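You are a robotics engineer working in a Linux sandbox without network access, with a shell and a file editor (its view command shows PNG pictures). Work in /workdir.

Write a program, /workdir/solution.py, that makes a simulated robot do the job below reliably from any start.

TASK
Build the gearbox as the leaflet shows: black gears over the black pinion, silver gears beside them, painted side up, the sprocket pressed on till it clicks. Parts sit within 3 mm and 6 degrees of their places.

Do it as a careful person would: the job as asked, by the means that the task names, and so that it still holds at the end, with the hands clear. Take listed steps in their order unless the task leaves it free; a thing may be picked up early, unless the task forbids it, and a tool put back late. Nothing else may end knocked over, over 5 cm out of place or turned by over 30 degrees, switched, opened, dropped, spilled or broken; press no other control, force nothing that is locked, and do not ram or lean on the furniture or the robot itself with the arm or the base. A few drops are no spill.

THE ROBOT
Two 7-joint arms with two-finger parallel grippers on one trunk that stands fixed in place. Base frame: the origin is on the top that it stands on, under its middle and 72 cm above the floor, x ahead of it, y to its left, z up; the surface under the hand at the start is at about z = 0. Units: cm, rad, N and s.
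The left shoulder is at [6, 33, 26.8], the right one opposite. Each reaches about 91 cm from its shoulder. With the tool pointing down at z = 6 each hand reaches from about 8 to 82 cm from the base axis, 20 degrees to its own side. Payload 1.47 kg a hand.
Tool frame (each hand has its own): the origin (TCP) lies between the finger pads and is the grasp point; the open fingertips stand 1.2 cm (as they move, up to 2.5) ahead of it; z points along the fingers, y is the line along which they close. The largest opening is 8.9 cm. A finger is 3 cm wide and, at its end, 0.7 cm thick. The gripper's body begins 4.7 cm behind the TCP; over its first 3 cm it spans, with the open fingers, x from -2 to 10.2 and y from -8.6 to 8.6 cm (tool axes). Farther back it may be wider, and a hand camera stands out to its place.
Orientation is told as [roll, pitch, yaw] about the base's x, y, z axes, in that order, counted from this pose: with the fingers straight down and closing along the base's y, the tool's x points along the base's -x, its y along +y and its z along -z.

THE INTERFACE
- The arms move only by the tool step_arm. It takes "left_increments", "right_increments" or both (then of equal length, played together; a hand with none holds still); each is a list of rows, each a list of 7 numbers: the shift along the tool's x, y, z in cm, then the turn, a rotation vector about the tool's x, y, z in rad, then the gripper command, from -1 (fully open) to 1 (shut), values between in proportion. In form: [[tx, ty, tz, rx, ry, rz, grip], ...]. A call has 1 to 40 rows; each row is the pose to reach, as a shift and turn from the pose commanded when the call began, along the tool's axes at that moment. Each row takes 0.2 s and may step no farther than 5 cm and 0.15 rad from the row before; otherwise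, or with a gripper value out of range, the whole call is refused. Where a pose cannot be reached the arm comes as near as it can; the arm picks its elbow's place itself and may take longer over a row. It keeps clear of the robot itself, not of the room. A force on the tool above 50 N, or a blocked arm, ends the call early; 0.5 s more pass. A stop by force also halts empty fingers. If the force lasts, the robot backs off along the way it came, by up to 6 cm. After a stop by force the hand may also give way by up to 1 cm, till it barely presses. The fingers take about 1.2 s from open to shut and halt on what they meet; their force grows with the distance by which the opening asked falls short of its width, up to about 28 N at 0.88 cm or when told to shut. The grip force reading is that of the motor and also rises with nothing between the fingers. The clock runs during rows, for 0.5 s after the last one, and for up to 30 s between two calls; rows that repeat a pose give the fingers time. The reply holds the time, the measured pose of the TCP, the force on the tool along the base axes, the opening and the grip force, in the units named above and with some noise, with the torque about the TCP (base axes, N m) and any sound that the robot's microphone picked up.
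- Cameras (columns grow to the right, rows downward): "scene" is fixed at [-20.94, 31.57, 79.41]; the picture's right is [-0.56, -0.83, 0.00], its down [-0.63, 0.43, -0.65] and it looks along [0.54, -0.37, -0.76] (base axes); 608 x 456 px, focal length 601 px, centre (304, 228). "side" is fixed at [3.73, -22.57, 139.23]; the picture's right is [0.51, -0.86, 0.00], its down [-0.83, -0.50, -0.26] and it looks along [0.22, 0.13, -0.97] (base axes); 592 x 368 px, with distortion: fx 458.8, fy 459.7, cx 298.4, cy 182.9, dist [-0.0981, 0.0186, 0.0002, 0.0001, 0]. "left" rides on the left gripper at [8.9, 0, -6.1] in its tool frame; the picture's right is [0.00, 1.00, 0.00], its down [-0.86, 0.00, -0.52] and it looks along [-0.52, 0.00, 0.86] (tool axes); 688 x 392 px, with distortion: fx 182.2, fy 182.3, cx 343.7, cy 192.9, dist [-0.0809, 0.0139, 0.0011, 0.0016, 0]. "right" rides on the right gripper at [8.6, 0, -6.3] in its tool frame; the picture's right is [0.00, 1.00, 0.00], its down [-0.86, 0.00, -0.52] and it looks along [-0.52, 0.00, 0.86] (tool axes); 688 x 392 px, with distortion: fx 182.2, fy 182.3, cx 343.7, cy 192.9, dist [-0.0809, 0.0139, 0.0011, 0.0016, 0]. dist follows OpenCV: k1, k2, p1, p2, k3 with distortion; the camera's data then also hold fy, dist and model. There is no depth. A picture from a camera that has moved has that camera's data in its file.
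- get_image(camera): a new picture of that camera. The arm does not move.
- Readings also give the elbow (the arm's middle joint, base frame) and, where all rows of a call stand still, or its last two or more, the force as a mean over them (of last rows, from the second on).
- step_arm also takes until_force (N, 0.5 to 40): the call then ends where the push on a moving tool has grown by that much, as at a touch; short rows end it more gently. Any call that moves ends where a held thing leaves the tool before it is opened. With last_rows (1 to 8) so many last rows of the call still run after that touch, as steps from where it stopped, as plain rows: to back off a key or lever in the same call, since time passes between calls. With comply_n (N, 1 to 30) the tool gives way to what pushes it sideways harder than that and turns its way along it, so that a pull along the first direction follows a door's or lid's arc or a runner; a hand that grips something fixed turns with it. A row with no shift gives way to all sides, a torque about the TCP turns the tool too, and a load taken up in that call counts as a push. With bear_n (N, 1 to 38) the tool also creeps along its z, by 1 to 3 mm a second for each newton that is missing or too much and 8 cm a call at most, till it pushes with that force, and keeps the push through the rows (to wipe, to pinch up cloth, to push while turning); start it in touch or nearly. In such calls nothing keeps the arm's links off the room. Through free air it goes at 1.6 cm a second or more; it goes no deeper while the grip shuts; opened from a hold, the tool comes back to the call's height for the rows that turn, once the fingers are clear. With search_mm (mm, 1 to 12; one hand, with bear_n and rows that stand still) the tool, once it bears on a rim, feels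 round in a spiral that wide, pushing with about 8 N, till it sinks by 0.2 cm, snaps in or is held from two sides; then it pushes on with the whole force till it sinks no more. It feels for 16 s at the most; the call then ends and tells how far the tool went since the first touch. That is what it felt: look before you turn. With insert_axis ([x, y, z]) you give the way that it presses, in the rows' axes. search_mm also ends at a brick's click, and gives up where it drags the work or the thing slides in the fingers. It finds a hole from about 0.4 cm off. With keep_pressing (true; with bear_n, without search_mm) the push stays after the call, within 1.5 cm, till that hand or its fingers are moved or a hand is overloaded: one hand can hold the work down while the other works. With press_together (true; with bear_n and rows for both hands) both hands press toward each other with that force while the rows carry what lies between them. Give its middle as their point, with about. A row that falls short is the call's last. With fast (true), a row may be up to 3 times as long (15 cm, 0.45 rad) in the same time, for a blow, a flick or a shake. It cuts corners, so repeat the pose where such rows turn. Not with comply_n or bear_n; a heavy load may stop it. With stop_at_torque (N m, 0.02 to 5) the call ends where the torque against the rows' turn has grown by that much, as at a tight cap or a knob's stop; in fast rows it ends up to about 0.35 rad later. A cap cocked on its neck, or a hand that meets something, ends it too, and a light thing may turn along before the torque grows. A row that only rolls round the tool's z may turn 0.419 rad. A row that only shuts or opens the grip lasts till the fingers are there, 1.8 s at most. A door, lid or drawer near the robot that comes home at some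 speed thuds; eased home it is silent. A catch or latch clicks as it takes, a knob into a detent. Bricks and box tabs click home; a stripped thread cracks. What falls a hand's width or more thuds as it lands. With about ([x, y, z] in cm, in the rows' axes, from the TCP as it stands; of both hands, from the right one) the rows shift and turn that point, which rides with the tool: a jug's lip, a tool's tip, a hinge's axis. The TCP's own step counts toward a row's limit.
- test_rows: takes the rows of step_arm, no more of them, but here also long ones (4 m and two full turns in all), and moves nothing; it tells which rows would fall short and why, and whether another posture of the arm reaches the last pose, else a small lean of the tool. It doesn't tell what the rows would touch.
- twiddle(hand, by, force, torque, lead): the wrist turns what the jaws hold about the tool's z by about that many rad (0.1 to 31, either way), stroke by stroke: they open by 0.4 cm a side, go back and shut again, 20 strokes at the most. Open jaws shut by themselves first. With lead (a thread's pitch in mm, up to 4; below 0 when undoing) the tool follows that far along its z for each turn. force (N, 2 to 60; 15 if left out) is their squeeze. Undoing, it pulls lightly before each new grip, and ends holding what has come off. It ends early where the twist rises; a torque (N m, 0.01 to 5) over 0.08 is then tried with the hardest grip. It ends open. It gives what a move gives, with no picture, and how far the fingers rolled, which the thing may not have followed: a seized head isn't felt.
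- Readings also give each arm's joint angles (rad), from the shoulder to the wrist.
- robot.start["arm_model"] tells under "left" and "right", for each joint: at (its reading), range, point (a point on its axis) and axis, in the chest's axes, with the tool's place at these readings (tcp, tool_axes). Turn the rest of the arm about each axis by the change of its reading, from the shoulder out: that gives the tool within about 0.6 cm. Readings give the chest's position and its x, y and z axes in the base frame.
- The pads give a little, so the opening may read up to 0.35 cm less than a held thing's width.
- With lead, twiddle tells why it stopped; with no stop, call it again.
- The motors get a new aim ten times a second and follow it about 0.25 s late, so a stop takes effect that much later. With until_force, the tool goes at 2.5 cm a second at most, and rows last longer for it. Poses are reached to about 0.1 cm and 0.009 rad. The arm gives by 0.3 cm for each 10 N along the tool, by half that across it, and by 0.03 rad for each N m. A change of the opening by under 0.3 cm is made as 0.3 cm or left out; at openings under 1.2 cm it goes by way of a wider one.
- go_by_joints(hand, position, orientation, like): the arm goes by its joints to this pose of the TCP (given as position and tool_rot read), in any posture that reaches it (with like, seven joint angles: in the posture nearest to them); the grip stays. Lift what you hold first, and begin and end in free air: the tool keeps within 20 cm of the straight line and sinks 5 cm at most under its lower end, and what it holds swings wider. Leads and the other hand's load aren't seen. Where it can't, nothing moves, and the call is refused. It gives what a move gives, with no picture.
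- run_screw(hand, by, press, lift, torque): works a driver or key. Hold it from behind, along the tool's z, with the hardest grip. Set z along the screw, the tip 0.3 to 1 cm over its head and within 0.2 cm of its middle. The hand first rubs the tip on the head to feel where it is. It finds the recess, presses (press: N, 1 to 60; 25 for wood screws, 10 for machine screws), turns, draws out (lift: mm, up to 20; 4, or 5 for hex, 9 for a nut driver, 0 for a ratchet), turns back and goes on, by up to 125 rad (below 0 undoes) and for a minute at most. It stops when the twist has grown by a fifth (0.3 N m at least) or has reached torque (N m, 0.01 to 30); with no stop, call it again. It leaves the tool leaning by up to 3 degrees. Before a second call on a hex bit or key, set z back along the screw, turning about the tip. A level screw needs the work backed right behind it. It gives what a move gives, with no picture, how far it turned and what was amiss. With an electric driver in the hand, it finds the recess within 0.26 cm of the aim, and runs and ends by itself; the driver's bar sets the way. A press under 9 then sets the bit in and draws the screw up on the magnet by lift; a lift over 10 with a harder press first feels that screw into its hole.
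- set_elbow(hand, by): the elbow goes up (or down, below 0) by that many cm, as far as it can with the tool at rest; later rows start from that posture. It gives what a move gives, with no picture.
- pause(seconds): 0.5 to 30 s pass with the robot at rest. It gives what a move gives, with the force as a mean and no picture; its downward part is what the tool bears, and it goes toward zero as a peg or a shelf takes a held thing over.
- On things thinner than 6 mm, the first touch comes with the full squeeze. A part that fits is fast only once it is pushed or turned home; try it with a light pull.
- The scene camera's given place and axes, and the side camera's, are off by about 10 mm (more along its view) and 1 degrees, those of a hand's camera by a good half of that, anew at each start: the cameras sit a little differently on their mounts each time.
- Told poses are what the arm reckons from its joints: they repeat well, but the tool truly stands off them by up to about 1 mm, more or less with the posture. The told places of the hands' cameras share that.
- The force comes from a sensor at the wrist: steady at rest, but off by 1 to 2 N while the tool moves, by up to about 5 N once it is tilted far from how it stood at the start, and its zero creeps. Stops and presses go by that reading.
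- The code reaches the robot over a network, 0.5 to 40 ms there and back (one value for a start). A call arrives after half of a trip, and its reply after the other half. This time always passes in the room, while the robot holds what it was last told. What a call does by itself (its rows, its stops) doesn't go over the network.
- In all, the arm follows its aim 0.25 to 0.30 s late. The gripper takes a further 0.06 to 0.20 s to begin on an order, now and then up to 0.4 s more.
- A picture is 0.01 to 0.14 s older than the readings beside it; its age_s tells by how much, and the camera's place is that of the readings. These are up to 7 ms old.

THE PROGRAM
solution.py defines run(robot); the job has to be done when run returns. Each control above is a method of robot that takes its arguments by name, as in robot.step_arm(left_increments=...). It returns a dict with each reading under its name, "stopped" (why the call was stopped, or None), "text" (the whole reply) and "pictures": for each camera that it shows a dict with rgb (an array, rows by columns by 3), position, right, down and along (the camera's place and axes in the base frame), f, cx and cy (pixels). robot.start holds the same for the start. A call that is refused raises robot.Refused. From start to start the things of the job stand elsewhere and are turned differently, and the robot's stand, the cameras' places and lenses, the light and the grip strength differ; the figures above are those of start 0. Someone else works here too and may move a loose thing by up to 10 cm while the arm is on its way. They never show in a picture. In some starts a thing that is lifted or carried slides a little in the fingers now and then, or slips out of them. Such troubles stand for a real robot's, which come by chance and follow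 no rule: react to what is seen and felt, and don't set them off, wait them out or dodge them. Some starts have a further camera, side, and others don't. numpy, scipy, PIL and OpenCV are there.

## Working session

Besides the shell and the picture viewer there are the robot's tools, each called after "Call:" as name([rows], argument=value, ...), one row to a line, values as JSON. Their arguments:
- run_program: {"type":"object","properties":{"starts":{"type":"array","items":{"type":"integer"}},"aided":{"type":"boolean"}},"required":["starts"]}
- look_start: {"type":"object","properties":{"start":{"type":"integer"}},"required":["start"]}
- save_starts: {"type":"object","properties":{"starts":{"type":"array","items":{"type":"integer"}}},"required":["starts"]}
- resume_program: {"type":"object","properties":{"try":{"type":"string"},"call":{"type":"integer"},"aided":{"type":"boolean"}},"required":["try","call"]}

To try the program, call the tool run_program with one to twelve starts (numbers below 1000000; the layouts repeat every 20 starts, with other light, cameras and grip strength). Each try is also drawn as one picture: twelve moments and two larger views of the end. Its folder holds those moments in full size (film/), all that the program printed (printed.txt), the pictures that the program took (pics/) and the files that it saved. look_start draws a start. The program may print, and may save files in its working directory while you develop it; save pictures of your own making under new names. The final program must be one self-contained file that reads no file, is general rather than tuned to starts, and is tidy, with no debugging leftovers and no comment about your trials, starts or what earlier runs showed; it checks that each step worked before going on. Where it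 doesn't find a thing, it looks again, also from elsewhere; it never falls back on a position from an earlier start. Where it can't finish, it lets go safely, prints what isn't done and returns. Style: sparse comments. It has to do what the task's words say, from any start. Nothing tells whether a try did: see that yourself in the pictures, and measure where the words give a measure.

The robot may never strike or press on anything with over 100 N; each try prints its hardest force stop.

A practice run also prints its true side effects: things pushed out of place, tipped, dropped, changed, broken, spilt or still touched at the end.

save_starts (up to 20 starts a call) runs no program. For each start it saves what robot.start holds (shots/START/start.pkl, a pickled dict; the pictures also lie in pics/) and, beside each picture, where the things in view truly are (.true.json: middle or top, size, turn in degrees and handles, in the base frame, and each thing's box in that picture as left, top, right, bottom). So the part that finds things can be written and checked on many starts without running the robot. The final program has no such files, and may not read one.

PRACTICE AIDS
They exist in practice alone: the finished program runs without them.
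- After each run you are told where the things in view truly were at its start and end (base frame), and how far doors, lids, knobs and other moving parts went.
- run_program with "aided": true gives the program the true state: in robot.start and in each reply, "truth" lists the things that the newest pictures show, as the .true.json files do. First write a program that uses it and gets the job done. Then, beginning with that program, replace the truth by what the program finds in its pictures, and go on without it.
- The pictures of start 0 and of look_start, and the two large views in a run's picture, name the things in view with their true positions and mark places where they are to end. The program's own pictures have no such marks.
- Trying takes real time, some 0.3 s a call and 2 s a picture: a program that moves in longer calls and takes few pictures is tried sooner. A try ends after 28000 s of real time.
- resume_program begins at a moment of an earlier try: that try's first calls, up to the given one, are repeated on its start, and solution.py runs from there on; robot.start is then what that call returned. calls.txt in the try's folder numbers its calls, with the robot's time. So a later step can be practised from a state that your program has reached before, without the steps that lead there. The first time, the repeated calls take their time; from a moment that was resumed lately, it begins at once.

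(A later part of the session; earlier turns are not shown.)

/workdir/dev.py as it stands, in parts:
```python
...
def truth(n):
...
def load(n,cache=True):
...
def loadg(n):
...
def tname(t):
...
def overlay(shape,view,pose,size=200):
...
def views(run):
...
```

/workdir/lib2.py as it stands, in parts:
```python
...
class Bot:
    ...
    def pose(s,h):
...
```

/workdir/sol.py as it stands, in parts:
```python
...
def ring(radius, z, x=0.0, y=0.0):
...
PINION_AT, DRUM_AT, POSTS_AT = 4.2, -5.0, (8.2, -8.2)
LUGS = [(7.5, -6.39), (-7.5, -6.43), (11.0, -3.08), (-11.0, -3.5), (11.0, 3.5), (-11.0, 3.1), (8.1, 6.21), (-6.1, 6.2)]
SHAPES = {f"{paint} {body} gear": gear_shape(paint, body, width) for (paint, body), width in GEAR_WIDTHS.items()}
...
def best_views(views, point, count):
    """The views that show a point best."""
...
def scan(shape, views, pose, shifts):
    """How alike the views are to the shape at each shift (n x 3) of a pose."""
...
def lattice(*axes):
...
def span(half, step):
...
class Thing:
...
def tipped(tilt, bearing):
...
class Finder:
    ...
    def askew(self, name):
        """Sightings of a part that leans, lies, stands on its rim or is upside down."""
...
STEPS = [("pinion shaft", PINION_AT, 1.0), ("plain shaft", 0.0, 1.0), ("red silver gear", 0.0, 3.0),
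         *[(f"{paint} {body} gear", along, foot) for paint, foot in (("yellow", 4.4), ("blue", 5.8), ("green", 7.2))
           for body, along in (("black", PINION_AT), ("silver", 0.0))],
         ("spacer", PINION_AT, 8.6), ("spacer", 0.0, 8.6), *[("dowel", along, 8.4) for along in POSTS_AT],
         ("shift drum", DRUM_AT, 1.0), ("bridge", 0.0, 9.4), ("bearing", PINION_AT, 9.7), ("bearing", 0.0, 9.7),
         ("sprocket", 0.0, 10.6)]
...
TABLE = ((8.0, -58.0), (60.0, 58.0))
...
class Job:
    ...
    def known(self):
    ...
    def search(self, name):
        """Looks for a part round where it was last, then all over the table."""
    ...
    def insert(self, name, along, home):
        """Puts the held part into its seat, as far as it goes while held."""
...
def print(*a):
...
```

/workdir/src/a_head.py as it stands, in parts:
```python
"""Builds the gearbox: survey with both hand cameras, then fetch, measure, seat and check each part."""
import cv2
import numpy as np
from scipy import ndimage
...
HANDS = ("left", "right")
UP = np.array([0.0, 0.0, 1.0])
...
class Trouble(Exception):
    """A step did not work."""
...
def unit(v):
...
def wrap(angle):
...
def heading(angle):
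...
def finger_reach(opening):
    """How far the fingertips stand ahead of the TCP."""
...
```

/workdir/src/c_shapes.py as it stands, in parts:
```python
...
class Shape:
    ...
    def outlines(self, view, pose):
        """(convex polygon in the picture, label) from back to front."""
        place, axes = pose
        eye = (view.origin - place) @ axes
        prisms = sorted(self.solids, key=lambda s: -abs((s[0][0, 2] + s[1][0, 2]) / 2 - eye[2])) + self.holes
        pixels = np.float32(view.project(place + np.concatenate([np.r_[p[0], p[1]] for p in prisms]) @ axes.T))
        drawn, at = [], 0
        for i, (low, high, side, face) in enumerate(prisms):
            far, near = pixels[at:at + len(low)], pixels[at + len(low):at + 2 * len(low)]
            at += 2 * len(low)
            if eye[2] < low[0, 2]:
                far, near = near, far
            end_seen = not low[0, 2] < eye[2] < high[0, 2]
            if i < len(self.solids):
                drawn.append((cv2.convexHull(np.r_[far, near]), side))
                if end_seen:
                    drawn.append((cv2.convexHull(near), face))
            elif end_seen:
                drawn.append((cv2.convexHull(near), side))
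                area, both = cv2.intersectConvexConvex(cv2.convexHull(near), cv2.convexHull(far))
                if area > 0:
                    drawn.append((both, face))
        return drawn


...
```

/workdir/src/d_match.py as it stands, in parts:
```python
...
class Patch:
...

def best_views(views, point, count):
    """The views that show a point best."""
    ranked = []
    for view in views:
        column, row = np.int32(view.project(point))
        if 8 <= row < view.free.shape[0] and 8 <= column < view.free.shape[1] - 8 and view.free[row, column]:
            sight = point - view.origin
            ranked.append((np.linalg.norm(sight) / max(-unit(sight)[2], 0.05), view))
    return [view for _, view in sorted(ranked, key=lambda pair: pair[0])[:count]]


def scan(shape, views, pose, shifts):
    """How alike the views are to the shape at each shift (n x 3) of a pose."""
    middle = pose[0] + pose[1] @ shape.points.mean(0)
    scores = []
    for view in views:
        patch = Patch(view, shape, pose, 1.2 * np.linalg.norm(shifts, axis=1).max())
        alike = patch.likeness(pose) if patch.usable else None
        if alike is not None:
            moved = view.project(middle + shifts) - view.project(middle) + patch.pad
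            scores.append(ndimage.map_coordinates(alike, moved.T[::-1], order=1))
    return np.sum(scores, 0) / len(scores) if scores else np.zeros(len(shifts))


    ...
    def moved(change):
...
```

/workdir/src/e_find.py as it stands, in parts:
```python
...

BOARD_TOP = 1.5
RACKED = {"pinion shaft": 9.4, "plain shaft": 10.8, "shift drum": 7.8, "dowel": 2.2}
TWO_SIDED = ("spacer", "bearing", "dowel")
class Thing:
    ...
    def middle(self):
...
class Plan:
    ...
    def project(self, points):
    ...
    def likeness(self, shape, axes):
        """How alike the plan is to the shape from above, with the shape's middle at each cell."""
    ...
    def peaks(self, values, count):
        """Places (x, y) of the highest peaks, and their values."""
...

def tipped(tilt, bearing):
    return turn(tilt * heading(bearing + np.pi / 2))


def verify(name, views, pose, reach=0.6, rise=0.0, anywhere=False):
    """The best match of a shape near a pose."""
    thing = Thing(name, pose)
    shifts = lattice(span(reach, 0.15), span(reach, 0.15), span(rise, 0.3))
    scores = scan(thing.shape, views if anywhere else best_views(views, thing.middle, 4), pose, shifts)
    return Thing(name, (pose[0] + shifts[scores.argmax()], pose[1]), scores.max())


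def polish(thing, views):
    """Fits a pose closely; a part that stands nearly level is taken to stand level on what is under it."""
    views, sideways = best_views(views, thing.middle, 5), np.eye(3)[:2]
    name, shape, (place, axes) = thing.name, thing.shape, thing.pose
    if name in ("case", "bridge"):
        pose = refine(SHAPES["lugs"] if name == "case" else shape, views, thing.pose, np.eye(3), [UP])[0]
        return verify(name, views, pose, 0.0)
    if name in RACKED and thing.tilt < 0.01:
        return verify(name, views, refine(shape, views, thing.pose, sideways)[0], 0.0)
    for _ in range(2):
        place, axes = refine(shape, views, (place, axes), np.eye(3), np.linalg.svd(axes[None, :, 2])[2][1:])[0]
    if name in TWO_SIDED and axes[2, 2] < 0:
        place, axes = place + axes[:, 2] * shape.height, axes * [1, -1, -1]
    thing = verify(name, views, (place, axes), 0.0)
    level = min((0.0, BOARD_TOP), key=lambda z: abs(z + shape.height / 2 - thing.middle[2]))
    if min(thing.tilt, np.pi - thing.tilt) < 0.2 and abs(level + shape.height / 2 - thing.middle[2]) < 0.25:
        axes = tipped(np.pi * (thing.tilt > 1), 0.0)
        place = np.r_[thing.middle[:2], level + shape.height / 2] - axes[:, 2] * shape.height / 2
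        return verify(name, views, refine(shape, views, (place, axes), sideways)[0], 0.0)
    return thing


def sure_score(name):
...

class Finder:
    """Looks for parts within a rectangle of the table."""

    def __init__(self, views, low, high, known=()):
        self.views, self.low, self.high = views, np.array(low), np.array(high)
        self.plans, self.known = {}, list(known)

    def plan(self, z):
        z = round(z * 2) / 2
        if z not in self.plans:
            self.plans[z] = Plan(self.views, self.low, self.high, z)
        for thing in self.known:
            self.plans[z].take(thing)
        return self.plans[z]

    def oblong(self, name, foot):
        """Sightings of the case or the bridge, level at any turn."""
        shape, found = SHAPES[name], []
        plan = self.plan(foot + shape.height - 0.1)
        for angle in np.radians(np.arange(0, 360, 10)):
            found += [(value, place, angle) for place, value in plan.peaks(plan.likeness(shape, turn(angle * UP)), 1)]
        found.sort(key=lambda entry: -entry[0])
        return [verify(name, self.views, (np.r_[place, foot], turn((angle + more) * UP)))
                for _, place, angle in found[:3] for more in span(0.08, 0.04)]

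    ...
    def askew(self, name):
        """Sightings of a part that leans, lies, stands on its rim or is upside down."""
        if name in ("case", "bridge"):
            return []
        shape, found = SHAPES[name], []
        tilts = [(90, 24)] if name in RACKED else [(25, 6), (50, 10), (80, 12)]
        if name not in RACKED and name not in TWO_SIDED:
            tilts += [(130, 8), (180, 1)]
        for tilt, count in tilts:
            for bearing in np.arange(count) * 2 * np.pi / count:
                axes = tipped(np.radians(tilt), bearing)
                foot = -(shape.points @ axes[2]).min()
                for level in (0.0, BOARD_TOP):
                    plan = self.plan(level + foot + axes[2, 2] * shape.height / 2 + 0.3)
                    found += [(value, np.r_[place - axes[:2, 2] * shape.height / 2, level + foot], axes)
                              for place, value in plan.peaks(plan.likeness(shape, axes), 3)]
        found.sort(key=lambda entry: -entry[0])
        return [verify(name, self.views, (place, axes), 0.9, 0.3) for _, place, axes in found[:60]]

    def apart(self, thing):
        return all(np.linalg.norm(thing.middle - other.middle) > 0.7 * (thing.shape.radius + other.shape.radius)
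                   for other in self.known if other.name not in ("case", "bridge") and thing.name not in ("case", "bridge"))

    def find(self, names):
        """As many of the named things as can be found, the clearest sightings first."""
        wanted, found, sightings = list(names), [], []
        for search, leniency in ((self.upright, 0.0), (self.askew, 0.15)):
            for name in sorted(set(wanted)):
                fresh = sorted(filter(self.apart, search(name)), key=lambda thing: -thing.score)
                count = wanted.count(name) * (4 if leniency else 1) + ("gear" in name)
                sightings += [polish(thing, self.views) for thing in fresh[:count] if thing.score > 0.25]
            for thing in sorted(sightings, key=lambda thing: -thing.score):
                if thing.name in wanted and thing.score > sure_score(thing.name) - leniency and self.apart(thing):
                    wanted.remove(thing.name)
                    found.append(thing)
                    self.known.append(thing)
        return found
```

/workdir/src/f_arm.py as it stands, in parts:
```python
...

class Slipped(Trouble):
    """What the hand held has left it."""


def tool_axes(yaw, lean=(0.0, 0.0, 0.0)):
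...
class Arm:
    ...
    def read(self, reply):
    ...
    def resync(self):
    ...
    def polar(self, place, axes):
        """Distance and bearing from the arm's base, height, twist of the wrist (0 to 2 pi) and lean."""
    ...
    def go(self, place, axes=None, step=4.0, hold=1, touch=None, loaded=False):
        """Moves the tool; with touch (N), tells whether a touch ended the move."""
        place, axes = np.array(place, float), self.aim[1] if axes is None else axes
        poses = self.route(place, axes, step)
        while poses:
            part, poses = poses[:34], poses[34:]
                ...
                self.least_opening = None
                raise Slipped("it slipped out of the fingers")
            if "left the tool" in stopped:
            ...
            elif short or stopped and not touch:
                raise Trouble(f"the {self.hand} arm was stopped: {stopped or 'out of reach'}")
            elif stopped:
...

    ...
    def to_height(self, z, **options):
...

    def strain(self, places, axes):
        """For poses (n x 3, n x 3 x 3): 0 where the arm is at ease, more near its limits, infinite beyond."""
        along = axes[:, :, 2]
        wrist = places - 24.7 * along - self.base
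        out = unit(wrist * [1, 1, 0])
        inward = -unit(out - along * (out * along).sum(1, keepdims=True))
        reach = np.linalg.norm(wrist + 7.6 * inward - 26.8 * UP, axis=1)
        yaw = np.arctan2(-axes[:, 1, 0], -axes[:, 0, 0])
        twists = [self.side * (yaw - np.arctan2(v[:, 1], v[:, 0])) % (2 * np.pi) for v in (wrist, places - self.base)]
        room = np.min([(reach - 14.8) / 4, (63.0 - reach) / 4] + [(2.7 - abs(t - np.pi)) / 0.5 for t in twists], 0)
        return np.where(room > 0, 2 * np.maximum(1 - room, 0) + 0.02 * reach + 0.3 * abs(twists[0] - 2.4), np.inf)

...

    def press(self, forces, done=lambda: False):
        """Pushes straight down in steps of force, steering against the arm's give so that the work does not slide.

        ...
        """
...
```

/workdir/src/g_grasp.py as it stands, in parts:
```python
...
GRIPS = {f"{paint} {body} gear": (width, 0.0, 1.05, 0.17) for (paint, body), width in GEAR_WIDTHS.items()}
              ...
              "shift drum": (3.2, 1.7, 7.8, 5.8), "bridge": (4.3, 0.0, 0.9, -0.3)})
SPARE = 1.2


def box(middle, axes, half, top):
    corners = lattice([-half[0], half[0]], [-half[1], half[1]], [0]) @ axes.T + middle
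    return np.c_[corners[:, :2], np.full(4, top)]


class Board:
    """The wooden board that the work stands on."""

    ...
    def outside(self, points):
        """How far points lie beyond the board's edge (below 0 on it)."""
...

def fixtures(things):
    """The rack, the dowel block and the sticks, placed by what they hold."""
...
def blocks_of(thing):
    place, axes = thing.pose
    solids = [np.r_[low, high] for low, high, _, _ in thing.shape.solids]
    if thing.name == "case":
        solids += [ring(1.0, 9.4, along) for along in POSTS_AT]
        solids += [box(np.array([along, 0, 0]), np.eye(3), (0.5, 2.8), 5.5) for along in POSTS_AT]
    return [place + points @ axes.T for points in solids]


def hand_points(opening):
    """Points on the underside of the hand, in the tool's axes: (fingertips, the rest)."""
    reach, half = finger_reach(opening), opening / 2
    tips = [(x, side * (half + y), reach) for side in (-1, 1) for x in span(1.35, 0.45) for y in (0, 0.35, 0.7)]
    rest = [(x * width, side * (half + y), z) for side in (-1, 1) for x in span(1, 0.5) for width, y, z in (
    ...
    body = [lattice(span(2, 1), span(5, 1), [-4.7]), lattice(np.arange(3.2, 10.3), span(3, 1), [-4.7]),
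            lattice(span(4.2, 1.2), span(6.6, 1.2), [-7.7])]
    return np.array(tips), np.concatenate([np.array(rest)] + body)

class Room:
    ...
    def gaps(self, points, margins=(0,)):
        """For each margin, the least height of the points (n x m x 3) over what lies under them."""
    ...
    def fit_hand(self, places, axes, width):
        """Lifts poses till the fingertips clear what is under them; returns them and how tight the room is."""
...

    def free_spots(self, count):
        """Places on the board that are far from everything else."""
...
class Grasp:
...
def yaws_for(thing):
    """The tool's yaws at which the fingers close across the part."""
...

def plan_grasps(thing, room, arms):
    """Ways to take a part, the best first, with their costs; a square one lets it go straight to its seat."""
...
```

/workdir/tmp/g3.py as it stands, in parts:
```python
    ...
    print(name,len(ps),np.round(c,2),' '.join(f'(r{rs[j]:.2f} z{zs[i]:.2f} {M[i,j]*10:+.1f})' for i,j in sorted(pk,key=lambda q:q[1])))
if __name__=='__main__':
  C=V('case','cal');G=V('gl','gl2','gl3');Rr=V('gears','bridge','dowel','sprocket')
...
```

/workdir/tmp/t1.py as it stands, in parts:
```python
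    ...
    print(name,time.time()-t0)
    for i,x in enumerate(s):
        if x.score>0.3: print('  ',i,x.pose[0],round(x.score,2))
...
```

View /workdir/tmp/a.png

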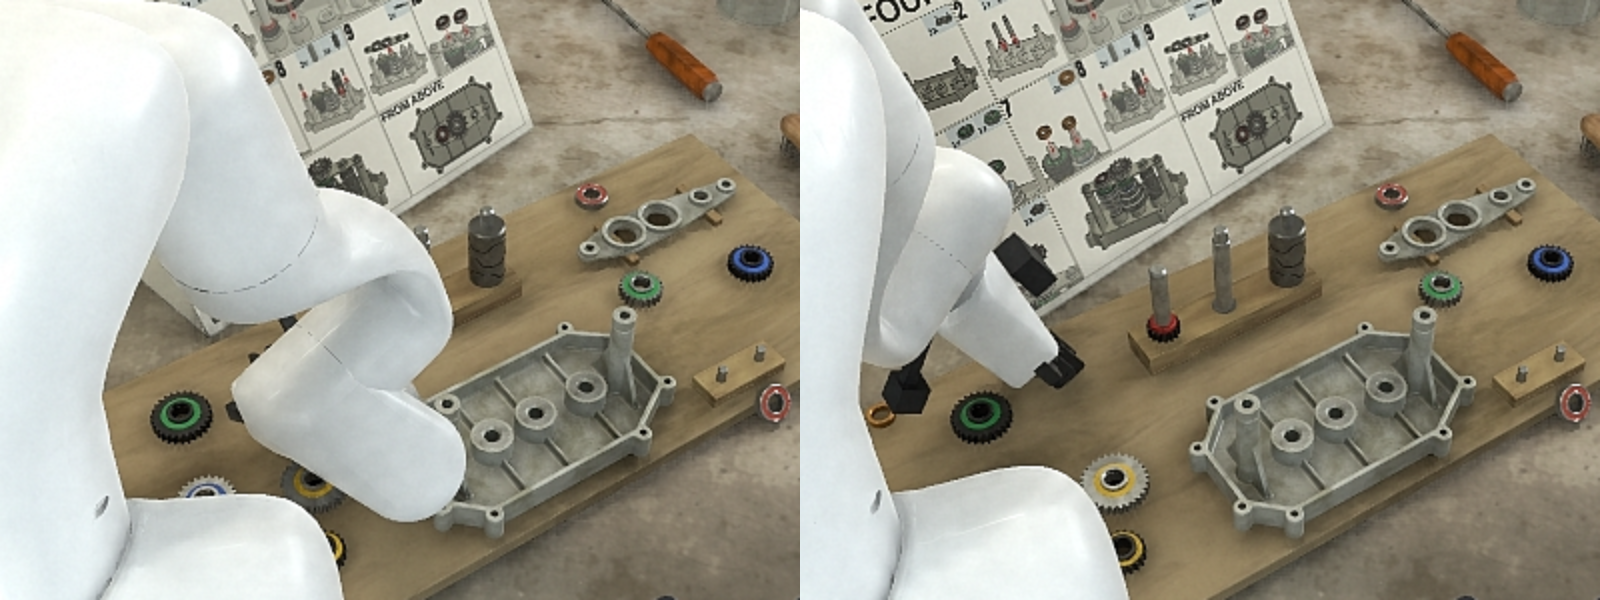

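```bash
cd /workdir && cp -r src tmp/src_023 && ./py - <<'E'
import re
def sub(f,a,b,n=1):
    s=open(f).read(); assert s.count(a)>=1,(f,a); assert n!=1 or s.count(a)==1,(f,a,s.count(a)); open(f,'w').write(s.replace(a,b))

# ---------------- finder
f='src/e_find.py'
sub(f,'BOARD_TOP = 1.5\n','BOARD_TOP, RACK_FLOOR, CASE_FLOOR, CASE_RIM = 1.5, 1.9, 2.3, 4.1\n')
sub(f,'RACKED = {"pinion shaft": 9.4, "plain shaft": 10.8, "shift drum": 7.8, "dowel": 2.2}',
 '# The slender parts, with the heights at which they show best from above.\nRACKED = {"pinion shaft": (3.3, 9.4), "plain shaft": (2.0, 10.8), "shift drum": (7.8,), "dowel": (2.2,)}')
sub(f,'level = min((0.0, BOARD_TOP), key','level = min((0.0, BOARD_TOP, CASE_FLOOR), key')
sub(f,'''    thing = verify(name, views, (place, axes), 0.0)
''','''    thing = verify(name, views, (place, axes), 0.0)
    if name in RACKED:
        # An edge or a handle looks like a lying shaft, but does so all along its length.
        along = scan(shape, views, thing.pose, np.outer([-1.6, 1.6], axes[:, 2])).max()
        thing.score = min(thing.score, 3 * (thing.score - along))
        return thing
''')
sub(f,'''    def __init__(self, views, low, high, known=()):
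        self.views, self.low, self.high = views, np.array(low), np.array(high)
        self.plans, self.known = {}, list(known)
''','''    def __init__(self, views, low, high, known=(), racks=None):
        self.views, self.low, self.high = views, np.array(low), np.array(high)
        self.plans, self.known, self.racks = {}, list(known), racks
        self.levels = (0.0, BOARD_TOP) + (() if racks is None else (CASE_FLOOR, CASE_RIM))
''')
sub(f,'''        shape, found = SHAPES[name], []
        for foot in (BOARD_TOP + 0.4,) if name in RACKED else (0.0, BOARD_TOP):
            plan = self.plan(foot + RACKED.get(name, min(shape.height, 1.05)))
            for place, _ in plan.peaks(plan.likeness(shape, np.eye(3)), 30 if name in RACKED else 4):
                found.append(verify(name, self.views, (np.r_[place, foot], np.eye(3))))
        return found
''','''        shape, feet = SHAPES[name], []
        if name in RACKED:
            for plan in (self.plan(RACK_FLOOR + height) for height in RACKED[name]):
                for place, _ in plan.peaks(plan.likeness(shape, np.eye(3)), 30):
                    racked = self.racks is None or any(np.linalg.norm(place - rack) < 1.2 for rack in self.racks)
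                    feet.append(np.r_[place, RACK_FLOOR if racked else BOARD_TOP])
        else:
            for level in self.levels:
                plan = self.plan(level + min(shape.height, 1.05))
                feet += [np.r_[place, level] for place, _ in plan.peaks(plan.likeness(shape, np.eye(3)), 4)]
        return [verify(name, self.views, (foot, np.eye(3))) for foot in feet]
''')
sub(f,'for level in (0.0, BOARD_TOP):','for level in self.levels:')
sub(f,'''                fresh = sorted(filter(self.apart, search(name)), key=lambda thing: -thing.score)
                count = wanted.count(name) * (4 if leniency else 1) + ("gear" in name)
                sightings += [polish(thing, self.views) for thing in fresh[:count] if thing.score > 0.25]
''','''                fresh = distinct(thing for thing in search(name) if thing.score > 0.25 and self.apart(thing))
                count = wanted.count(name) * (5 if leniency else 1) + ("gear" in name)
                sightings += [polish(thing, self.views) for thing in fresh[:count]]
''')
sub(f,'''class Finder:''','''def distinct(sightings):
    """The sightings, the best first, without those that repeat a better one."""
    kept = []
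    for thing in sorted(sightings, key=lambda thing: -thing.score):
        if not any(np.linalg.norm(thing.middle - other.middle) < 0.5 and thing.pose[1][:, 2] @ other.pose[1][:, 2] > 0.98
                   for other in kept):
            kept.append(thing)
    return kept


class Finder:''')

# ---------------- arm
f='src/f_arm.py'
sub(f,'''    def strain(self, places, axes):
        """For poses (n x 3, n x 3 x 3): 0 where the arm is at ease, more near its limits, infinite beyond."""
        along = axes[:, :, 2]
        wrist = places - 24.7 * along - self.base
        out = unit(wrist * [1, 1, 0])
        inward = -unit(out - along * (out * along).sum(1, keepdims=True))
        reach = np.linalg.norm(wrist + 7.6 * inward - 26.8 * UP, axis=1)
        yaw = np.arctan2(-axes[:, 1, 0], -axes[:, 0, 0])
        twists = [self.side * (yaw - np.arctan2(v[:, 1], v[:, 0])) % (2 * np.pi) for v in (wrist, places - self.base)]
        room = np.min([(reach - 14.8) / 4, (63.0 - reach) / 4] + [(2.7 - abs(t - np.pi)) / 0.5 for t in twists], 0)
''','''    def wrist(self, places, axes):
        """For poses (n x 3, n x 3 x 3): the rear end of the hand and the joint beside it."""
        along = axes[:, :, 2]
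        rear = places - 24.7 * along
        out = unit((rear - self.base) * [1, 1, 0])
        return rear, rear - 7.6 * unit(out - along * (out * along).sum(1, keepdims=True))

    def strain(self, places, axes):
        """For poses: little where the arm is at ease, more near its limits, infinite beyond."""
        rear, joint = self.wrist(places, axes)
        reach = np.linalg.norm(joint - self.base - 26.8 * UP, axis=1)
        yaw, ends = np.arctan2(-axes[:, 1, 0], -axes[:, 0, 0]), (rear - self.base, places - self.base)
        twists = [self.side * (yaw - np.arctan2(v[:, 1], v[:, 0])) % (2 * np.pi) for v in ends]
        room = np.min([(reach - 14.8) / 4, (63.0 - reach) / 4] + [(2.7 - abs(t - np.pi)) / 0.5 for t in twists]
                      + [(np.hypot(v[:, 0], v[:, 1]) - least) / 4 for v, least in zip(ends, (19, 14))], 0)
''')
sub(f,'''    def press(self, forces''','''    def reset(self):
        """Brings the arm back to a plain posture, high over the table."""
        with suppress(Trouble):
            self.to_height(max(28.0, self.aim[0][2]), step=2.0)
        bearing = -self.side * np.clip(-self.side * self.polar(*self.aim)[1], -0.3, 0.7)
        place = self.base + 35 * heading(bearing) + 34 * UP
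        with suppress(self.robot.Refused):
            self.read(self.robot.go_by_joints(
                hand=self.hand, position=place.tolist(), orientation=[0.0, 0.0, float(wrap(bearing + 2.4 * self.side))],
                like=[float(-self.side * bearing), -0.3, 0.0, 2.2, 0.0, 1.2, 2.4 - np.pi]))
            self.resync()

    def press(self, forces''')
sub(f,'''                raise Trouble(f"the {self.hand} arm was stopped: {stopped or 'out of reach'}")''','''                raise Stuck(f"the {self.hand} arm was stopped: {stopped or 'out of reach'}")''')
sub(f,'''class Slipped(Trouble):
    """What the hand held has left it."""
''','''class Stuck(Trouble):
    """The arm does not get where it is to go."""
''')
sub(f,'raise Slipped(','raise Trouble(')
sub('src/a_head.py','import cv2\n','from contextlib import suppress\n\nimport cv2\n')

# ---------------- grasps
f='src/g_grasp.py'
sub(f,'''SPARE = 1.2
''','''SPARE = 1.2
FINGER_HALF = 1.5
# Leans of the tool about its closing line; above 0 the camera goes up.
PICK_LEANS = np.radians([0, 10, -10, 18, -18, 26, -26, -32, 35, 45, 52, 58])
LEAST_LEAN, MOST_LEAN = np.radians([-46, 58])


def grip_for(thing):
    return (5.5, 0.1, 0.6, 0.3) if thing.name == "sprocket" and thing.tilt > 0.35 else GRIPS[thing.name]
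''')
sub(f,'''    solids = [np.r_[low, high] for low, high, _, _ in thing.shape.solids]
    if thing.name == "case":
        solids += [ring(1.0, 9.4, along) for along in POSTS_AT]
''','''    solids = [np.r_[low, high] for low, high, _, _ in thing.shape.solids]
    if thing.name == "case":
        lugs = sorted(LUGS, key=lambda lug: np.arctan2(lug[1], lug[0]))
        corners = [ring(0.4, 2.6, 0.945 * x, 0.905 * y) for x, y in lugs]
        solids = solids[2:] + [np.r_[corners[i - 1], corner] for i, corner in enumerate(corners)]
        solids += [np.concatenate(corners) * [1, 1, 0] + 0.8 * UP] + [ring(1.0, 9.4, along) for along in POSTS_AT]
''')
sub(f,'span(1.35, 0.45)','span(FINGER_HALF, 0.5)')
sub(f,'''            lattice(span(4.2, 1.2), span(6.6, 1.2), [-7.7])]
''','''            lattice(span(4.2, 1.2), span(6.6, 1.2), [-7.7]), lattice([-9, -7], span(2, 2), [-12, -17]),
            *(ring(5.0, z)[::2] for z in (-12, -16, -20))]
''')
sub(f,'''    def free_spots''','''    def strain(self, arm, places, axes):
        """The arm's strain in these poses; infinite where its wrist would come down on something."""
        bowl = np.r_[ring(2, -6)[::7], ring(5, -4)[::2]]
        points = np.concatenate([middle[:, None] + bowl for middle in arm.wrist(places, axes)], 1)
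        beyond = np.where(points[..., 0] > self.board.middle[0] - 8, self.board.outside(points) - 0.3 * points[..., 2], 0)
        cost = arm.strain(places, axes) + 1.5 * beyond.max(1).clip(0)
        return np.where(self.gaps(points, (4,))[0] > 1, cost, np.inf)

    def free_spots''')
s=open(f).read(); i=s.index('def plan_grasps')
s=s[:i]+'''def settling(name, rise, drop):
    """The cost of letting a part go from this height, with its axis rising this steeply (1 when upright)."""
    tilt = np.arccos(np.clip(abs(rise) if name in TWO_SIDED else rise, -1, 1))
    if name in RACKED:
        return (25 if name == "dowel" else 60) * tilt + 15 * drop
    # A disc falls flat, stays on its rim, or falls on its face.
    return 8 * tilt + 10 * (tilt > 1.05) + 20 * (tilt > 1.68) + 6 * drop


def laying_cost(thing, places, axes, width):
    """For each way to hold a part, how well it can then be laid down upright on a bare board."""
    leans = np.linspace(LEAST_LEAN, MOST_LEAN, 53)
    ups = np.stack([np.sin(leans), 0 * leans, -np.cos(leans)])
    part = (np.einsum("nij,nmi->nmj", axes, thing.points[::3] - places[:, None]) @ ups).min(1)
    tips, rest = ((points @ ups).min(0) for points in hand_points(width))
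    drop = np.maximum(part - np.minimum(tips - 0.1, rest - 0.5), 0)
    return (settling(thing.name, (thing.pose[1][:, 2] @ axes) @ ups, drop) + 3 * abs(leans)).min(1)


def plan_grasps(thing, room, arms):
    """Ways to take a part, the best first, with their costs; a square one lets it go straight to its seat."""
    width, low, high, tips = grip_for(thing)
    foot, axis = thing.pose[0], thing.pose[1][:, 2]
    options = lattice(yaws_for(thing), PICK_LEANS, span(1.6, 0.4))
    _, lean, offset = options.T
    axes = np.array([tool_axes(yaw, (0, tilt, 0)) for yaw, tilt, _ in options])
    square = (lean == 0) & (thing.tilt < 0.06)
    centre = foot + (tips + 0.3 if thing.name in RACKED else (low + high) / 2) * axis
    anchor = np.where(square[:, None], foot + tips * axis, centre + 0.7 * axes[:, :, 2])
    wanted = anchor + offset[:, None] * axes[:, :, 0] - finger_reach(width) * axes[:, :, 2]
    places, cost = room.fit_hand(wanted, axes, width)
    stretch = np.einsum("nij,nmi->nmj", axes, foot + np.linspace(low, high, 31)[:, None] * axis - places[:, None])
    bite = np.minimum(FINGER_HALF - abs(stretch[..., 0]), finger_reach(width) - stretch[..., 2]).max(1)
    square &= (places[:, 2] - wanted[:, 2] < 0.3) | (bite > 0.7)
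    cost += 5 * abs(lean) + 25 * np.maximum(0.5 - bite, 0) + 2 * np.maximum(0.8 - bite, 0)
    cost += np.where(square, 4 * abs(offset), 12 + abs(offset) + laying_cost(thing, places, axes, width))
    cost[bite < 0.1] = np.inf
    found = []
    for arm in arms:
        total = cost + room.strain(arm, places, axes)
        found += [(total[i], Grasp(arm, places[i], axes[i], square[i])) for i in np.flatnonzero(np.isfinite(total))]
    return sorted(found, key=lambda entry: entry[0])
'''
open(f,'w').write(s)
E
cat > tmp/t3.py <<'E'
from dev import *
import sys
class FakeArm(Arm):
    def __init__(s,h): s.hand=h;s.side=1 if h=='left' else -1;s.base=np.array([6,33.*s.side,0])
arms=[FakeArm(h) for h in HANDS]
def survey(V):
    F=Finder(V,*TABLE);b=Board(F.plan(BOARD_TOP));return b,F.find(['case']+[s[0] for s in STEPS])
if __name__=='__main__':
  for n in map(int,sys.argv[1:]):
    V=[e['view'] for e in views(f'023_start{n-100}')[:22]] if n>100 else loadg(n)
    t0=time.time();b,things=survey(V)
    pickle.dump((b.__dict__,[(t.name,t.pose,t.score) for t in things]),open(f'tmp/found{n}.pkl','wb'))
    T=truth(n%100);bad=[]
    for t in things:
        d=min([np.linalg.norm(t.middle-np.array(x['centre'])) for x in T if tname(x)==t.name] or [0])
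        if d>0.4 and t.name not in('case','bridge'): bad.append((t.name,t.middle.round(1).tolist(),round(d,1)))
    print(n,len(things),round(time.time()-t0),'bad',bad,flush=True)
E
(./py tmp/t3.py 133 122 20 21 22 23 25 26 28 29 > tmp/o1.txt 2>&1 &) ; ./py tmp/t3.py 124 30 32 33 34 35 36 37 38 39 > tmp/o2.txt 2>&1; sleep 20; grep -v "left\|right" tmp/o1.txt tmp/o2.txt
```

```text
tmp/o1.txt:133 18 29 bad []
tmp/o1.txt:122 19 29 bad []
tmp/o1.txt:20 19 31 bad []
tmp/o1.txt:21 19 21 bad []
tmp/o1.txt:22 19 27 bad []
tmp/o1.txt:23 19 20 bad []
tmp/o1.txt:25 19 26 bad []
tmp/o1.txt:26 19 21 bad []
tmp/o1.txt:28 18 28 bad []
tmp/o1.txt:29 19 20 bad []
tmp/o2.txt:124 19 39 bad []
tmp/o2.txt:30 18 29 bad []
tmp/o2.txt:32 19 23 bad []
tmp/o2.txt:33 18 27 bad []
tmp/o2.txt:34 18 33 bad [('spacer', [21.6, -43.8, 3.0], np.float64(52.0))]
tmp/o2.txt:35 18 38 bad [('spacer', [40.2, -39.7, 2.1], np.float64(38.4))]
tmp/o2.txt:36 19 29 bad []
tmp/o2.txt:37 19 23 bad []
tmp/o2.txt:38 19 20 bad []
tmp/o2.txt:39 19 19 bad []
```

```bash
cd /workdir && cat > tmp/t4.py <<'E'
from dev import *
from collections import Counter
for n in (133,28,30,33,34,35):
    b,th=pickle.load(open(f'tmp/found{n}.pkl','rb'))
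    c=Counter(['case']+[s[0] for s in STEPS])-Counter(t[0] for t in th)
    print(n,dict(c),[(t['name'],t['centre'],t['tilt']) for t in truth(n%100) if tname(t) in c or (n in(34,35) and tname(t)=='spacer')])
    print('   found',[(t[0],Thing(t[0],t[1]).middle,round(float(t[2]),2)) for t in th if t[0] in c or (n in(34,35) and t[0]=='spacer')])
E
./py tmp/t4.py
```

```text
133 {'bearing': 1} [('ball bearing', [20.5, -28.3, 1.6], 62), ('ball bearing', [22.3, -35.3, 2.0], 0)]
   found [('bearing', array([ 22.34, -35.43,   1.95]), 0.89)]
28 {'bearing': 1} [('ball bearing', [15.3, -23.4, 1.4], 47), ('ball bearing', [33.9, -6.4, 2.0], 0)]
   found [('bearing', array([33.82, -6.34,  1.95]), 0.89)]
30 {'bearing': 1} [('ball bearing', [24.2, -35.7, 2.0], 0), ('ball bearing', [20.2, -29.3, 1.4], 45)]
   found [('bearing', array([ 24.11, -35.69,   1.95]), 0.87)]
33 {'bearing': 1} [('ball bearing', [20.5, -28.3, 1.6], 62), ('ball bearing', [22.3, -35.3, 2.0], 0)]
   found [('bearing', array([ 22.36, -35.41,   1.95]), 0.86)]
34 {'bearing': 1} [('bronze spacer', [53.0, -2.4, 1.1], 90), ('ball bearing', [20.3, -27.4, 1.4], 48), ('bronze spacer', [42.0, 31.9, 1.9], 0), ('ball bearing', [39.8, -12.7, 2.0], 0)]
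   found [('spacer', array([41.97, 31.9 ,  1.85]), 0.91), ('bearing', array([ 39.85, -12.82,   1.95]), 0.87), ('spacer', array([ 21.61, -43.79,   2.98]), 0.59)]
35 {'bearing': 1} [('bronze spacer', [52.8, -3.4, 1.1], 90), ('ball bearing', [50.1, -22.9, 2.0], 0), ('bronze spacer', [15.1, 14.7, 0.4], 0), ('ball bearing', [21.0, -47.7, 1.5], 51)]
   found [('spacer', array([15.05, 14.69,  0.35]), 0.9), ('bearing', array([ 50.08, -22.8 ,   1.95]), 0.89), ('spacer', array([ 40.22, -39.66,   2.1 ]), 0.53)]
```

```bash
cd /workdir && cat > tmp/t5.py <<'E'
from dev import *
for n,name in ((133,'bearing'),(30,'bearing'),(34,'spacer'),(35,'spacer')):
    V=[e['view'] for e in views(f'023_start{n-100}')[:22]] if n>100 else loadg(n)
    b,th=pickle.load(open(f'tmp/found{n}.pkl','rb'))
    th=[Thing(*t) for t in th]; th=[t for t in th if not(t.name=='spacer' and t.score<0.7)]
    F=Finder(V,*TABLE,th)
    s=distinct(t for t in F.askew(name) if t.score>0.25 and F.apart(t))
    print(n,name)
    for t in s[:8]:
        p=polish(t,V);print('  ',t.middle,round(np.degrees(t.tilt)),round(t.score,2),'->',p.middle,round(np.degrees(p.tilt)),round(p.score,2))
E
./py tmp/t5.py; head -1 runs/023_start33/notes.txt
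```

```text
133 bearing
   [ 20.4  -28.4    1.51] 50 0.33 -> [ 20.58 -28.44   1.62] 62 0.44
   [ 49.15 -54.2    1.65] 80 0.28 -> [ 49.3  -54.64   1.71] 64 0.34
   [ 38.2  -47.65   3.46] 80 0.27 -> [ 38.35 -47.32   3.57] 83 0.18
   [ 36.4  -43.2    1.65] 80 0.26 -> [ 36.79 -43.49   1.57] 81 0.25
30 bearing
   [ 20.2  -29.35   1.21] 50 0.46 -> [ 20.21 -29.34   1.22] 49 0.5
   [20.55  5.    1.66] 80 0.39 -> [20.83  5.08  1.4 ] 82 0.3
   [50.4  24.95  1.35] 80 0.26 -> [50.24 24.9   1.39] 83 0.22
   [49.35 24.55  1.66] 80 0.25 -> [49.32 24.46  1.41] 75 0.24
34 spacer
   [ 21.25 -43.8    2.87] 50 0.59 -> [ 21.61 -43.79   2.98] 30 0.59
   [ 21.3  -43.75   2.87] 50 0.59 -> [ 21.76 -43.59   2.98] 43 0.55
   [ 21.9  -43.45   2.87] 50 0.46 -> [ 22.1  -43.97   2.68] 44 0.33
   [ 42.4  -21.65   2.95] 80 0.45 -> [ 42.36 -21.61   3.1 ] 61 0.41
   [ 42.6  -22.     2.57] 50 0.44 -> [ 42.56 -21.92   2.89] 30 0.4
   [ 42.65 -26.     2.35] 80 0.44 -> [ 42.56 -26.12   2.36] 20 0.29
   [ 42.8  -26.05   2.35] 80 0.43 -> [ 42.56 -26.13   2.36] 25 0.35
   [ 44.8  -19.9    2.95] 80 0.41 -> [ 44.65 -19.62   2.92] 80 0.43
35 spacer
   [ 40.2  -40.     2.35] 80 0.49 -> [ 40.22 -39.66   2.1 ] 80 0.53
   [ 42.6  -31.65   2.87] 50 0.49 -> [ 42.53 -31.63   2.95] 42 0.48
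   [ 42.55 -31.65   2.87] 50 0.47 -> [ 42.52 -31.63   2.94] 41 0.48
   [ 42.45 -31.65   2.87] 50 0.46 -> [ 42.52 -31.64   2.85] 29 0.44
   [16.2  14.65  1.98] 25 0.42 -> [15.52 14.81  1.07] 2 0.62
   [16.1  14.8   1.98] 25 0.4 -> [15.62 14.83  1.22] 3 0.56
   [ 42.75 -35.85   1.45] 80 0.39 -> [ 42.54 -35.8    2.1 ] 50 0.45
   [16.2  14.85  1.98] 25 0.39 -> [15.4  14.77  0.86] 1 0.71
62 v21 survey 146 17 [('red silver gear', [18.7, 28.8, 1.5], 13, 0.86), ('plain shaft', [45.7, 34.7, 1.5], 90, 0.73)]
```

```bash
cd /workdir && cat > tmp/t6.py <<'E'
from dev import *
rows=[]
for n,name,c,tilt,br in ((133,'bearing',(20.58,-28.44,1.62),62,np.pi),(30,'bearing',(20.2,-29.34,1.22),48,np.pi),(34,'spacer',(53,-2.4,1.1),90,0),(35,'spacer',(52.8,-3.4,1.1),90,0)):
    V=[e['view'] for e in views(f'023_start{n-100}')[:22]] if n>100 else loadg(n)
    ax=tipped(np.radians(tilt),br); p=(np.array(c)-ax[:,2]*SHAPES[name].height/2,ax)
    vs=best_views(V,np.array(c),7)
    print(n,[(round(float(verify(name,[v],p,0.15).score),2),v.origin[:2].round().tolist()) for v in vs])
    rows.append(np.hstack([cv2.resize(overlay(SHAPES[name],v,p,200),(400,200))[:,:200] for v in vs]+[np.zeros((200,200,3),np.uint8)]*(7-len(vs))))
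cv2.imwrite('tmp/a.png',np.vstack(rows))
E
./py tmp/t6.py
```

```text
133 [(0.7, [23.0, -34.0]), (0.8, [16.0, -18.0]), (0.16, [30.0, -19.0]), (0.13, [31.0, -12.0]), (0.09, [42.0, -31.0]), (0.07, [40.0, -44.0]), (0.11, [42.0, -7.0])]
30 [(0.73, [30.0, -19.0]), (0.61, [31.0, -12.0]), (0.45, [42.0, -31.0]), (0.42, [40.0, -42.0]), (0.45, [45.0, -26.0]), (0.03, [42.0, -7.0]), (0.58, [26.0, 5.0])]
34 [(0.47, [43.0, -7.0]), (0.55, [40.0, -16.0]), (0.57, [41.0, 17.0]), (0.46, [45.0, -27.0]), (0.41, [27.0, 5.0]), (0.5, [26.0, -4.0])]
35 [(0.44, [43.0, -8.0]), (0.52, [40.0, -17.0]), (0.52, [40.0, 16.0]), (0.35, [26.0, -5.0]), (0.51, [26.0, 4.0])]
```

View /workdir/tmp/a.png

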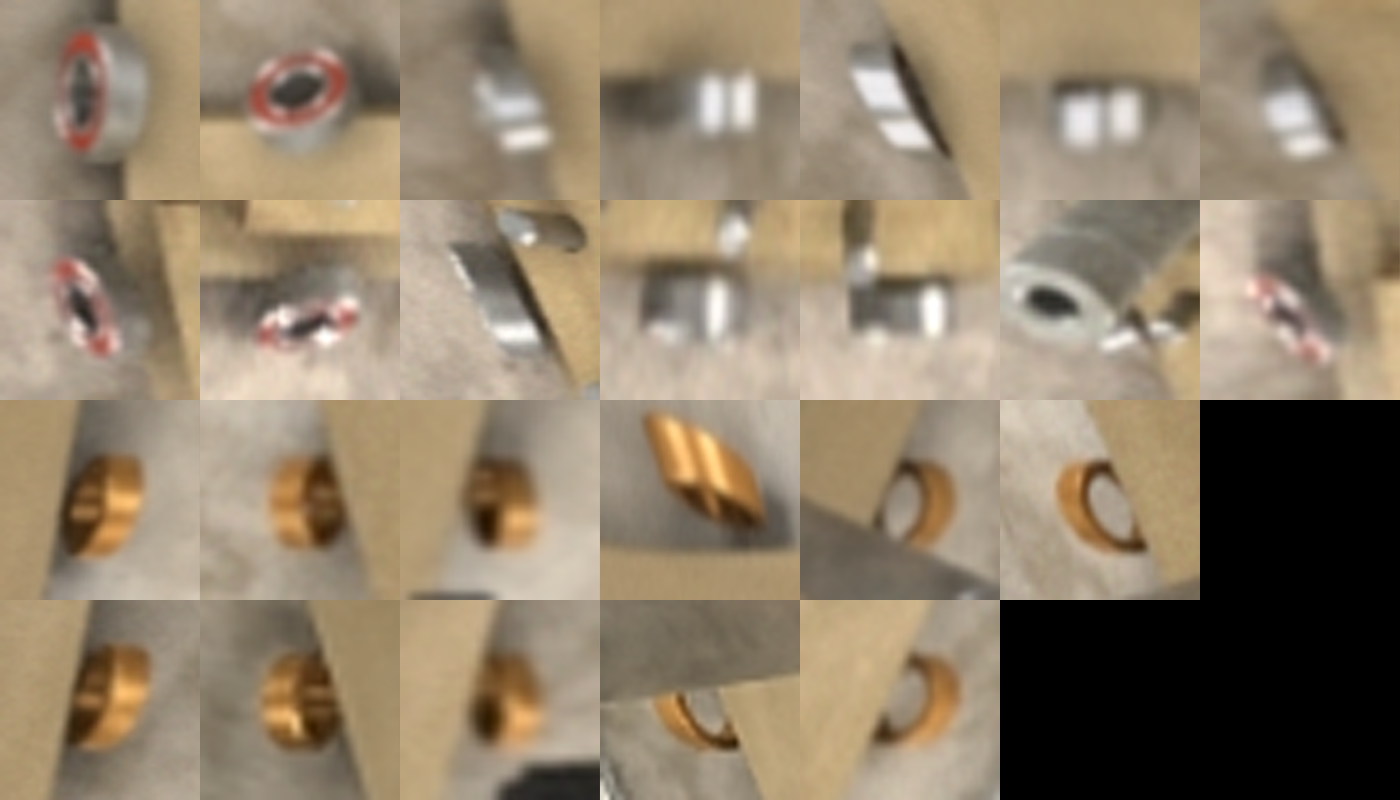

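```bash
cd /workdir && cat > tmp/ed.py <<'E'
def sub(f,a,b,n=1):
    f='/workdir/src/'+f if '/' not in f else f
    s=open(f).read(); assert s.count(a)>=1,(f,a); assert n!=1 or s.count(a)==1,(f,a,s.count(a)); open(f,'w').write(s.replace(a,b))
def cut(f,a,b,new=''):
    f='/workdir/src/'+f
    s=open(f).read(); i=s.index(a); j=s.index(b,i) if b else len(s); open(f,'w').write(s[:i]+new+s[j:]); return s[i:j]
E
./py - <<'E'
import sys; sys.path.insert(0,'tmp')
from ed import *
sub('c_shapes.py','''            if i < len(self.solids):
                drawn.append''','''            if i < len(self.solids):
                if abs(axes[2, 2]) < 0.35:
                    side, face = face, side  # the light comes from above
                drawn.append''')
cut('d_match.py','def best_views','def scan','''def clarity(view, shape, pose):
    """How well a view shows a shape: from above, and a disc also from before its face."""
    sight = unit(view.origin - pose[0] - pose[1][:, 2] * shape.height / 2)
    facing = sight @ pose[1][:, 2] * (1 if pose[1][2, 2] > 0 else -1)
    return max(sight[2], 0.05) * (max(facing, -0.5 * facing, 0.1) if shape.height < 2 else 1)


def best_views(views, shape, pose, count):
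    """The views that show a shape best."""
    ranked, middle = [], pose[0] + pose[1][:, 2] * shape.height / 2
    for view in views:
        column, row = np.int32(view.project(middle))
        if 8 <= row < view.free.shape[0] and 8 <= column < view.free.shape[1] - 8 and view.free[row, column]:
            ranked.append((np.linalg.norm(middle - view.origin) / clarity(view, shape, pose), view))
    return [view for _, view in sorted(ranked, key=lambda pair: pair[0])[:count]]


''')
sub('d_match.py','''    scores = []
    for view in views:
        patch''','''    total, weight = np.zeros(len(shifts)), 1e-9
    for view in views:
        patch''')
sub('d_match.py','''            scores.append(ndimage.map_coordinates(alike, moved.T[::-1], order=1))
    return np.sum(scores, 0) / len(scores) if scores else np.zeros(len(shifts))''','''            share = clarity(view, shape, pose) ** 2
            total += share * ndimage.map_coordinates(alike, moved.T[::-1], order=1)
            weight += share
    return total / weight''')
f='e_find.py'
sub(f,'best_views(views, thing.middle, 4)','best_views(views, thing.shape, pose, 4)')
sub(f,'best_views(views, thing.middle, 5)','best_views(views, thing.shape, thing.pose, 5)')
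board=cut('g_grasp.py','class Board','def fixtures')
sub(f,'def tipped(',board.rstrip('\n')+'''

    def ground(self, points):
        return np.where(self.outside(points) < -0.35, BOARD_TOP, 0.0)


def tipped(''')
cut(f,'    def __init__(self, views, low, high, known','    def plan(','''    def __init__(self, views, low, high, board=None, known=(), racks=None):
        self.views, self.low, self.high = views, np.array(low), np.array(high)
        self.plans, self.known, self.racks, self.hints = {}, list(known), racks, []
        self.board = board or Board(self.plan(BOARD_TOP))
        self.levels = (0.0, BOARD_TOP) + (() if racks is None else (CASE_FLOOR, CASE_RIM))

''')
sub(f,'''                    found += [(value, np.r_[place - axes[:2, 2] * shape.height / 2, level + foot], axes)
                              for place, value in plan.peaks(plan.likeness(shape, axes), 3)]
        found.sort(key=lambda entry: -entry[0])
        return [verify(name, self.views, (place, axes), 0.9, 0.3) for _, place, axes in found[:60]]
''','''                    found += [Thing(name, (np.r_[place - axes[:2, 2] * shape.height / 2, level + foot], axes), value)
                              for place, value in plan.peaks(plan.likeness(shape, axes), 5)]
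        found = distinct(thing for thing in found if self.apart(thing) and self.rests(thing, 0.9))
        return [verify(name, self.views, thing.pose, 0.9, 0.3) for thing in found[:60]]

    def rests(self, thing, slack):
        """Whether a thing lies on the table, the board or the case, and neither floats nor sinks in."""
        points = thing.points
        if thing.name in ("case", "bridge") or thing.name in RACKED and thing.tilt < 0.01:
            return self.board.outside(thing.middle) < 0
        if (points[:, 2] - self.board.ground(points)).min() < -slack:
            return False
        by_case = self.racks is not None and any(
            other.name == "case" and (abs((thing.middle - other.pose[0]) @ other.pose[1])[:2] < (12, 8)).all()
            for other in self.known)
        return by_case or (points[:, 2] - BOARD_TOP * (self.board.outside(points) < 0.2)).min() < slack
''')
cut(f,'    def apart(',None,'''    def apart(self, thing):
        small = [other for other in self.known if not {other.name, thing.name} & {"case", "bridge"}]
        return all(np.linalg.norm(thing.middle - other.middle) > 0.7 * (thing.shape.radius + other.shape.radius)
                   for other in small)

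    def find(self, names):
        """As many of the named things as can be found, the clearest sightings first; doubtful ones become hints."""
        wanted, found, sightings = list(names), [], []
        for search, leniency in ((self.upright, 0.0), (self.askew, 0.1)):
            for name in sorted(set(wanted)):
                fresh = distinct(thing for thing in search(name) if thing.score > 0.25 and self.apart(thing))
                count = wanted.count(name) * (6 if leniency else 1) + ("gear" in name)
                sightings += [polish(thing, self.views) for thing in fresh[:count]]
            sightings = distinct(thing for thing in sightings if self.rests(thing, 0.35))
            for thing in sightings:
                if thing.name in wanted and thing.score > sure_score(thing.name) - leniency and self.apart(thing):
                    wanted.remove(thing.name)
                    found.append(thing)
                    self.known.append(thing)
        self.hints = [thing for thing in sightings if thing.name in wanted and self.apart(thing)]
        return found
''')
sub(f,'''        if not any(np.linalg.norm(thing.middle - other.middle) < 0.5 and thing.pose[1][:, 2] @ other.pose[1][:, 2] > 0.98
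                   for other in kept):''','''        if not any(thing.name == other.name and np.linalg.norm(thing.middle - other.middle) < 0.5
                   and thing.pose[1][:, 2] @ other.pose[1][:, 2] > 0.98 for other in kept):''')
s=open('tmp/t3.py').read()
s=s.replace("b=Board(F.plan(BOARD_TOP));return b,F.find(['case']+[s[0] for s in STEPS])","th=F.find(['case']+[s[0] for s in STEPS]);return F.board,th,F.hints").replace("b,things=survey","b,things,hints=survey")
s=s.replace("'bad',bad,","'bad',bad,'odd',[(t.name,t.middle.round(1).tolist(),round(np.degrees(t.tilt)),round(float(t.score),2)) for t in things if t.tilt>0.01],'hints',[(t.name,t.middle.round(1).tolist(),round(float(t.score),2)) for t in hints[:3]],")
open('tmp/t3.py','w').write(s)
E
sed -i 's/    for i,x in enumerate(s)/&/' tmp/t1.py
(./py tmp/t3.py 133 122 20 21 22 23 25 26 28 29 > tmp/o1.txt 2>&1 &) ; sleep 3; ./py tmp/t3.py 124 30 32 33 34 35 36 37 38 39 > tmp/o2.txt 2>&1; sleep 10; cat tmp/o1.txt tmp/o2.txt
```

```text
133 19 30 bad [] odd [('red silver gear', [18.7, 28.8, 1.5], 13, 0.87), ('bearing', [20.6, -28.4, 1.6], 64, 0.75)] hints []
122 19 29 bad [] odd [('bearing', [19.9, -31.2, 1.2], 37, 0.9)] hints []
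20 19 27 bad [] odd [('bearing', [20.4, -25.5, 1.4], 50, 0.71)] hints []
21 19 19 bad [] odd [] hints []
22 19 28 bad [] odd [('bearing', [20.0, -31.1, 1.3], 38, 0.78)] hints []
23 19 21 bad [] odd [] hints []
25 19 21 bad [] odd [] hints []
26 19 19 bad [] odd [] hints []
28 18 27 bad [] odd [] hints [('bearing', [33.9, -50.5, 1.5], 0.42), ('bearing', [28.8, -56.5, 1.7], 0.29), ('bearing', [46.5, -50.9, 1.5], 0.25)]
29 19 20 bad [] odd [] hints []
124 19 38 bad [] odd [('bearing', [20.1, -30.7, 1.3], 43, 0.89), ('yellow black gear', [20.2, 21.2, 1.6], 51, 0.89)] hints []
30 19 28 bad [] odd [('bearing', [20.2, -29.3, 1.3], 49, 0.65)] hints []
32 19 20 bad [] odd [] hints []
33 18 25 bad [] odd [('red silver gear', [18.7, 28.8, 1.6], 11, 0.8)] hints [('bearing', [58.5, -37.1, 1.9], 0.28), ('bearing', [44.0, -29.4, 3.2], 0.18), ('bearing', [59.2, -40.9, 1.8], 0.16)]
34 19 34 bad [] odd [('spacer', [53.1, -2.4, 0.9], 89, 0.72), ('bearing', [20.4, -27.5, 1.4], 49, 0.63)] hints []
35 18 33 bad [] odd [('spacer', [52.9, -3.3, 1.0], 86, 0.68)] hints [('bearing', [41.4, -31.8, 2.9], 0.28)]
36 19 29 bad [] odd [('yellow black gear', [20.2, 14.6, 1.5], 53, 0.85)] hints []
37 19 21 bad [] odd [] hints []
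38 19 19 bad [] odd [] hints []
39 19 19 bad [] odd [] hints []
```

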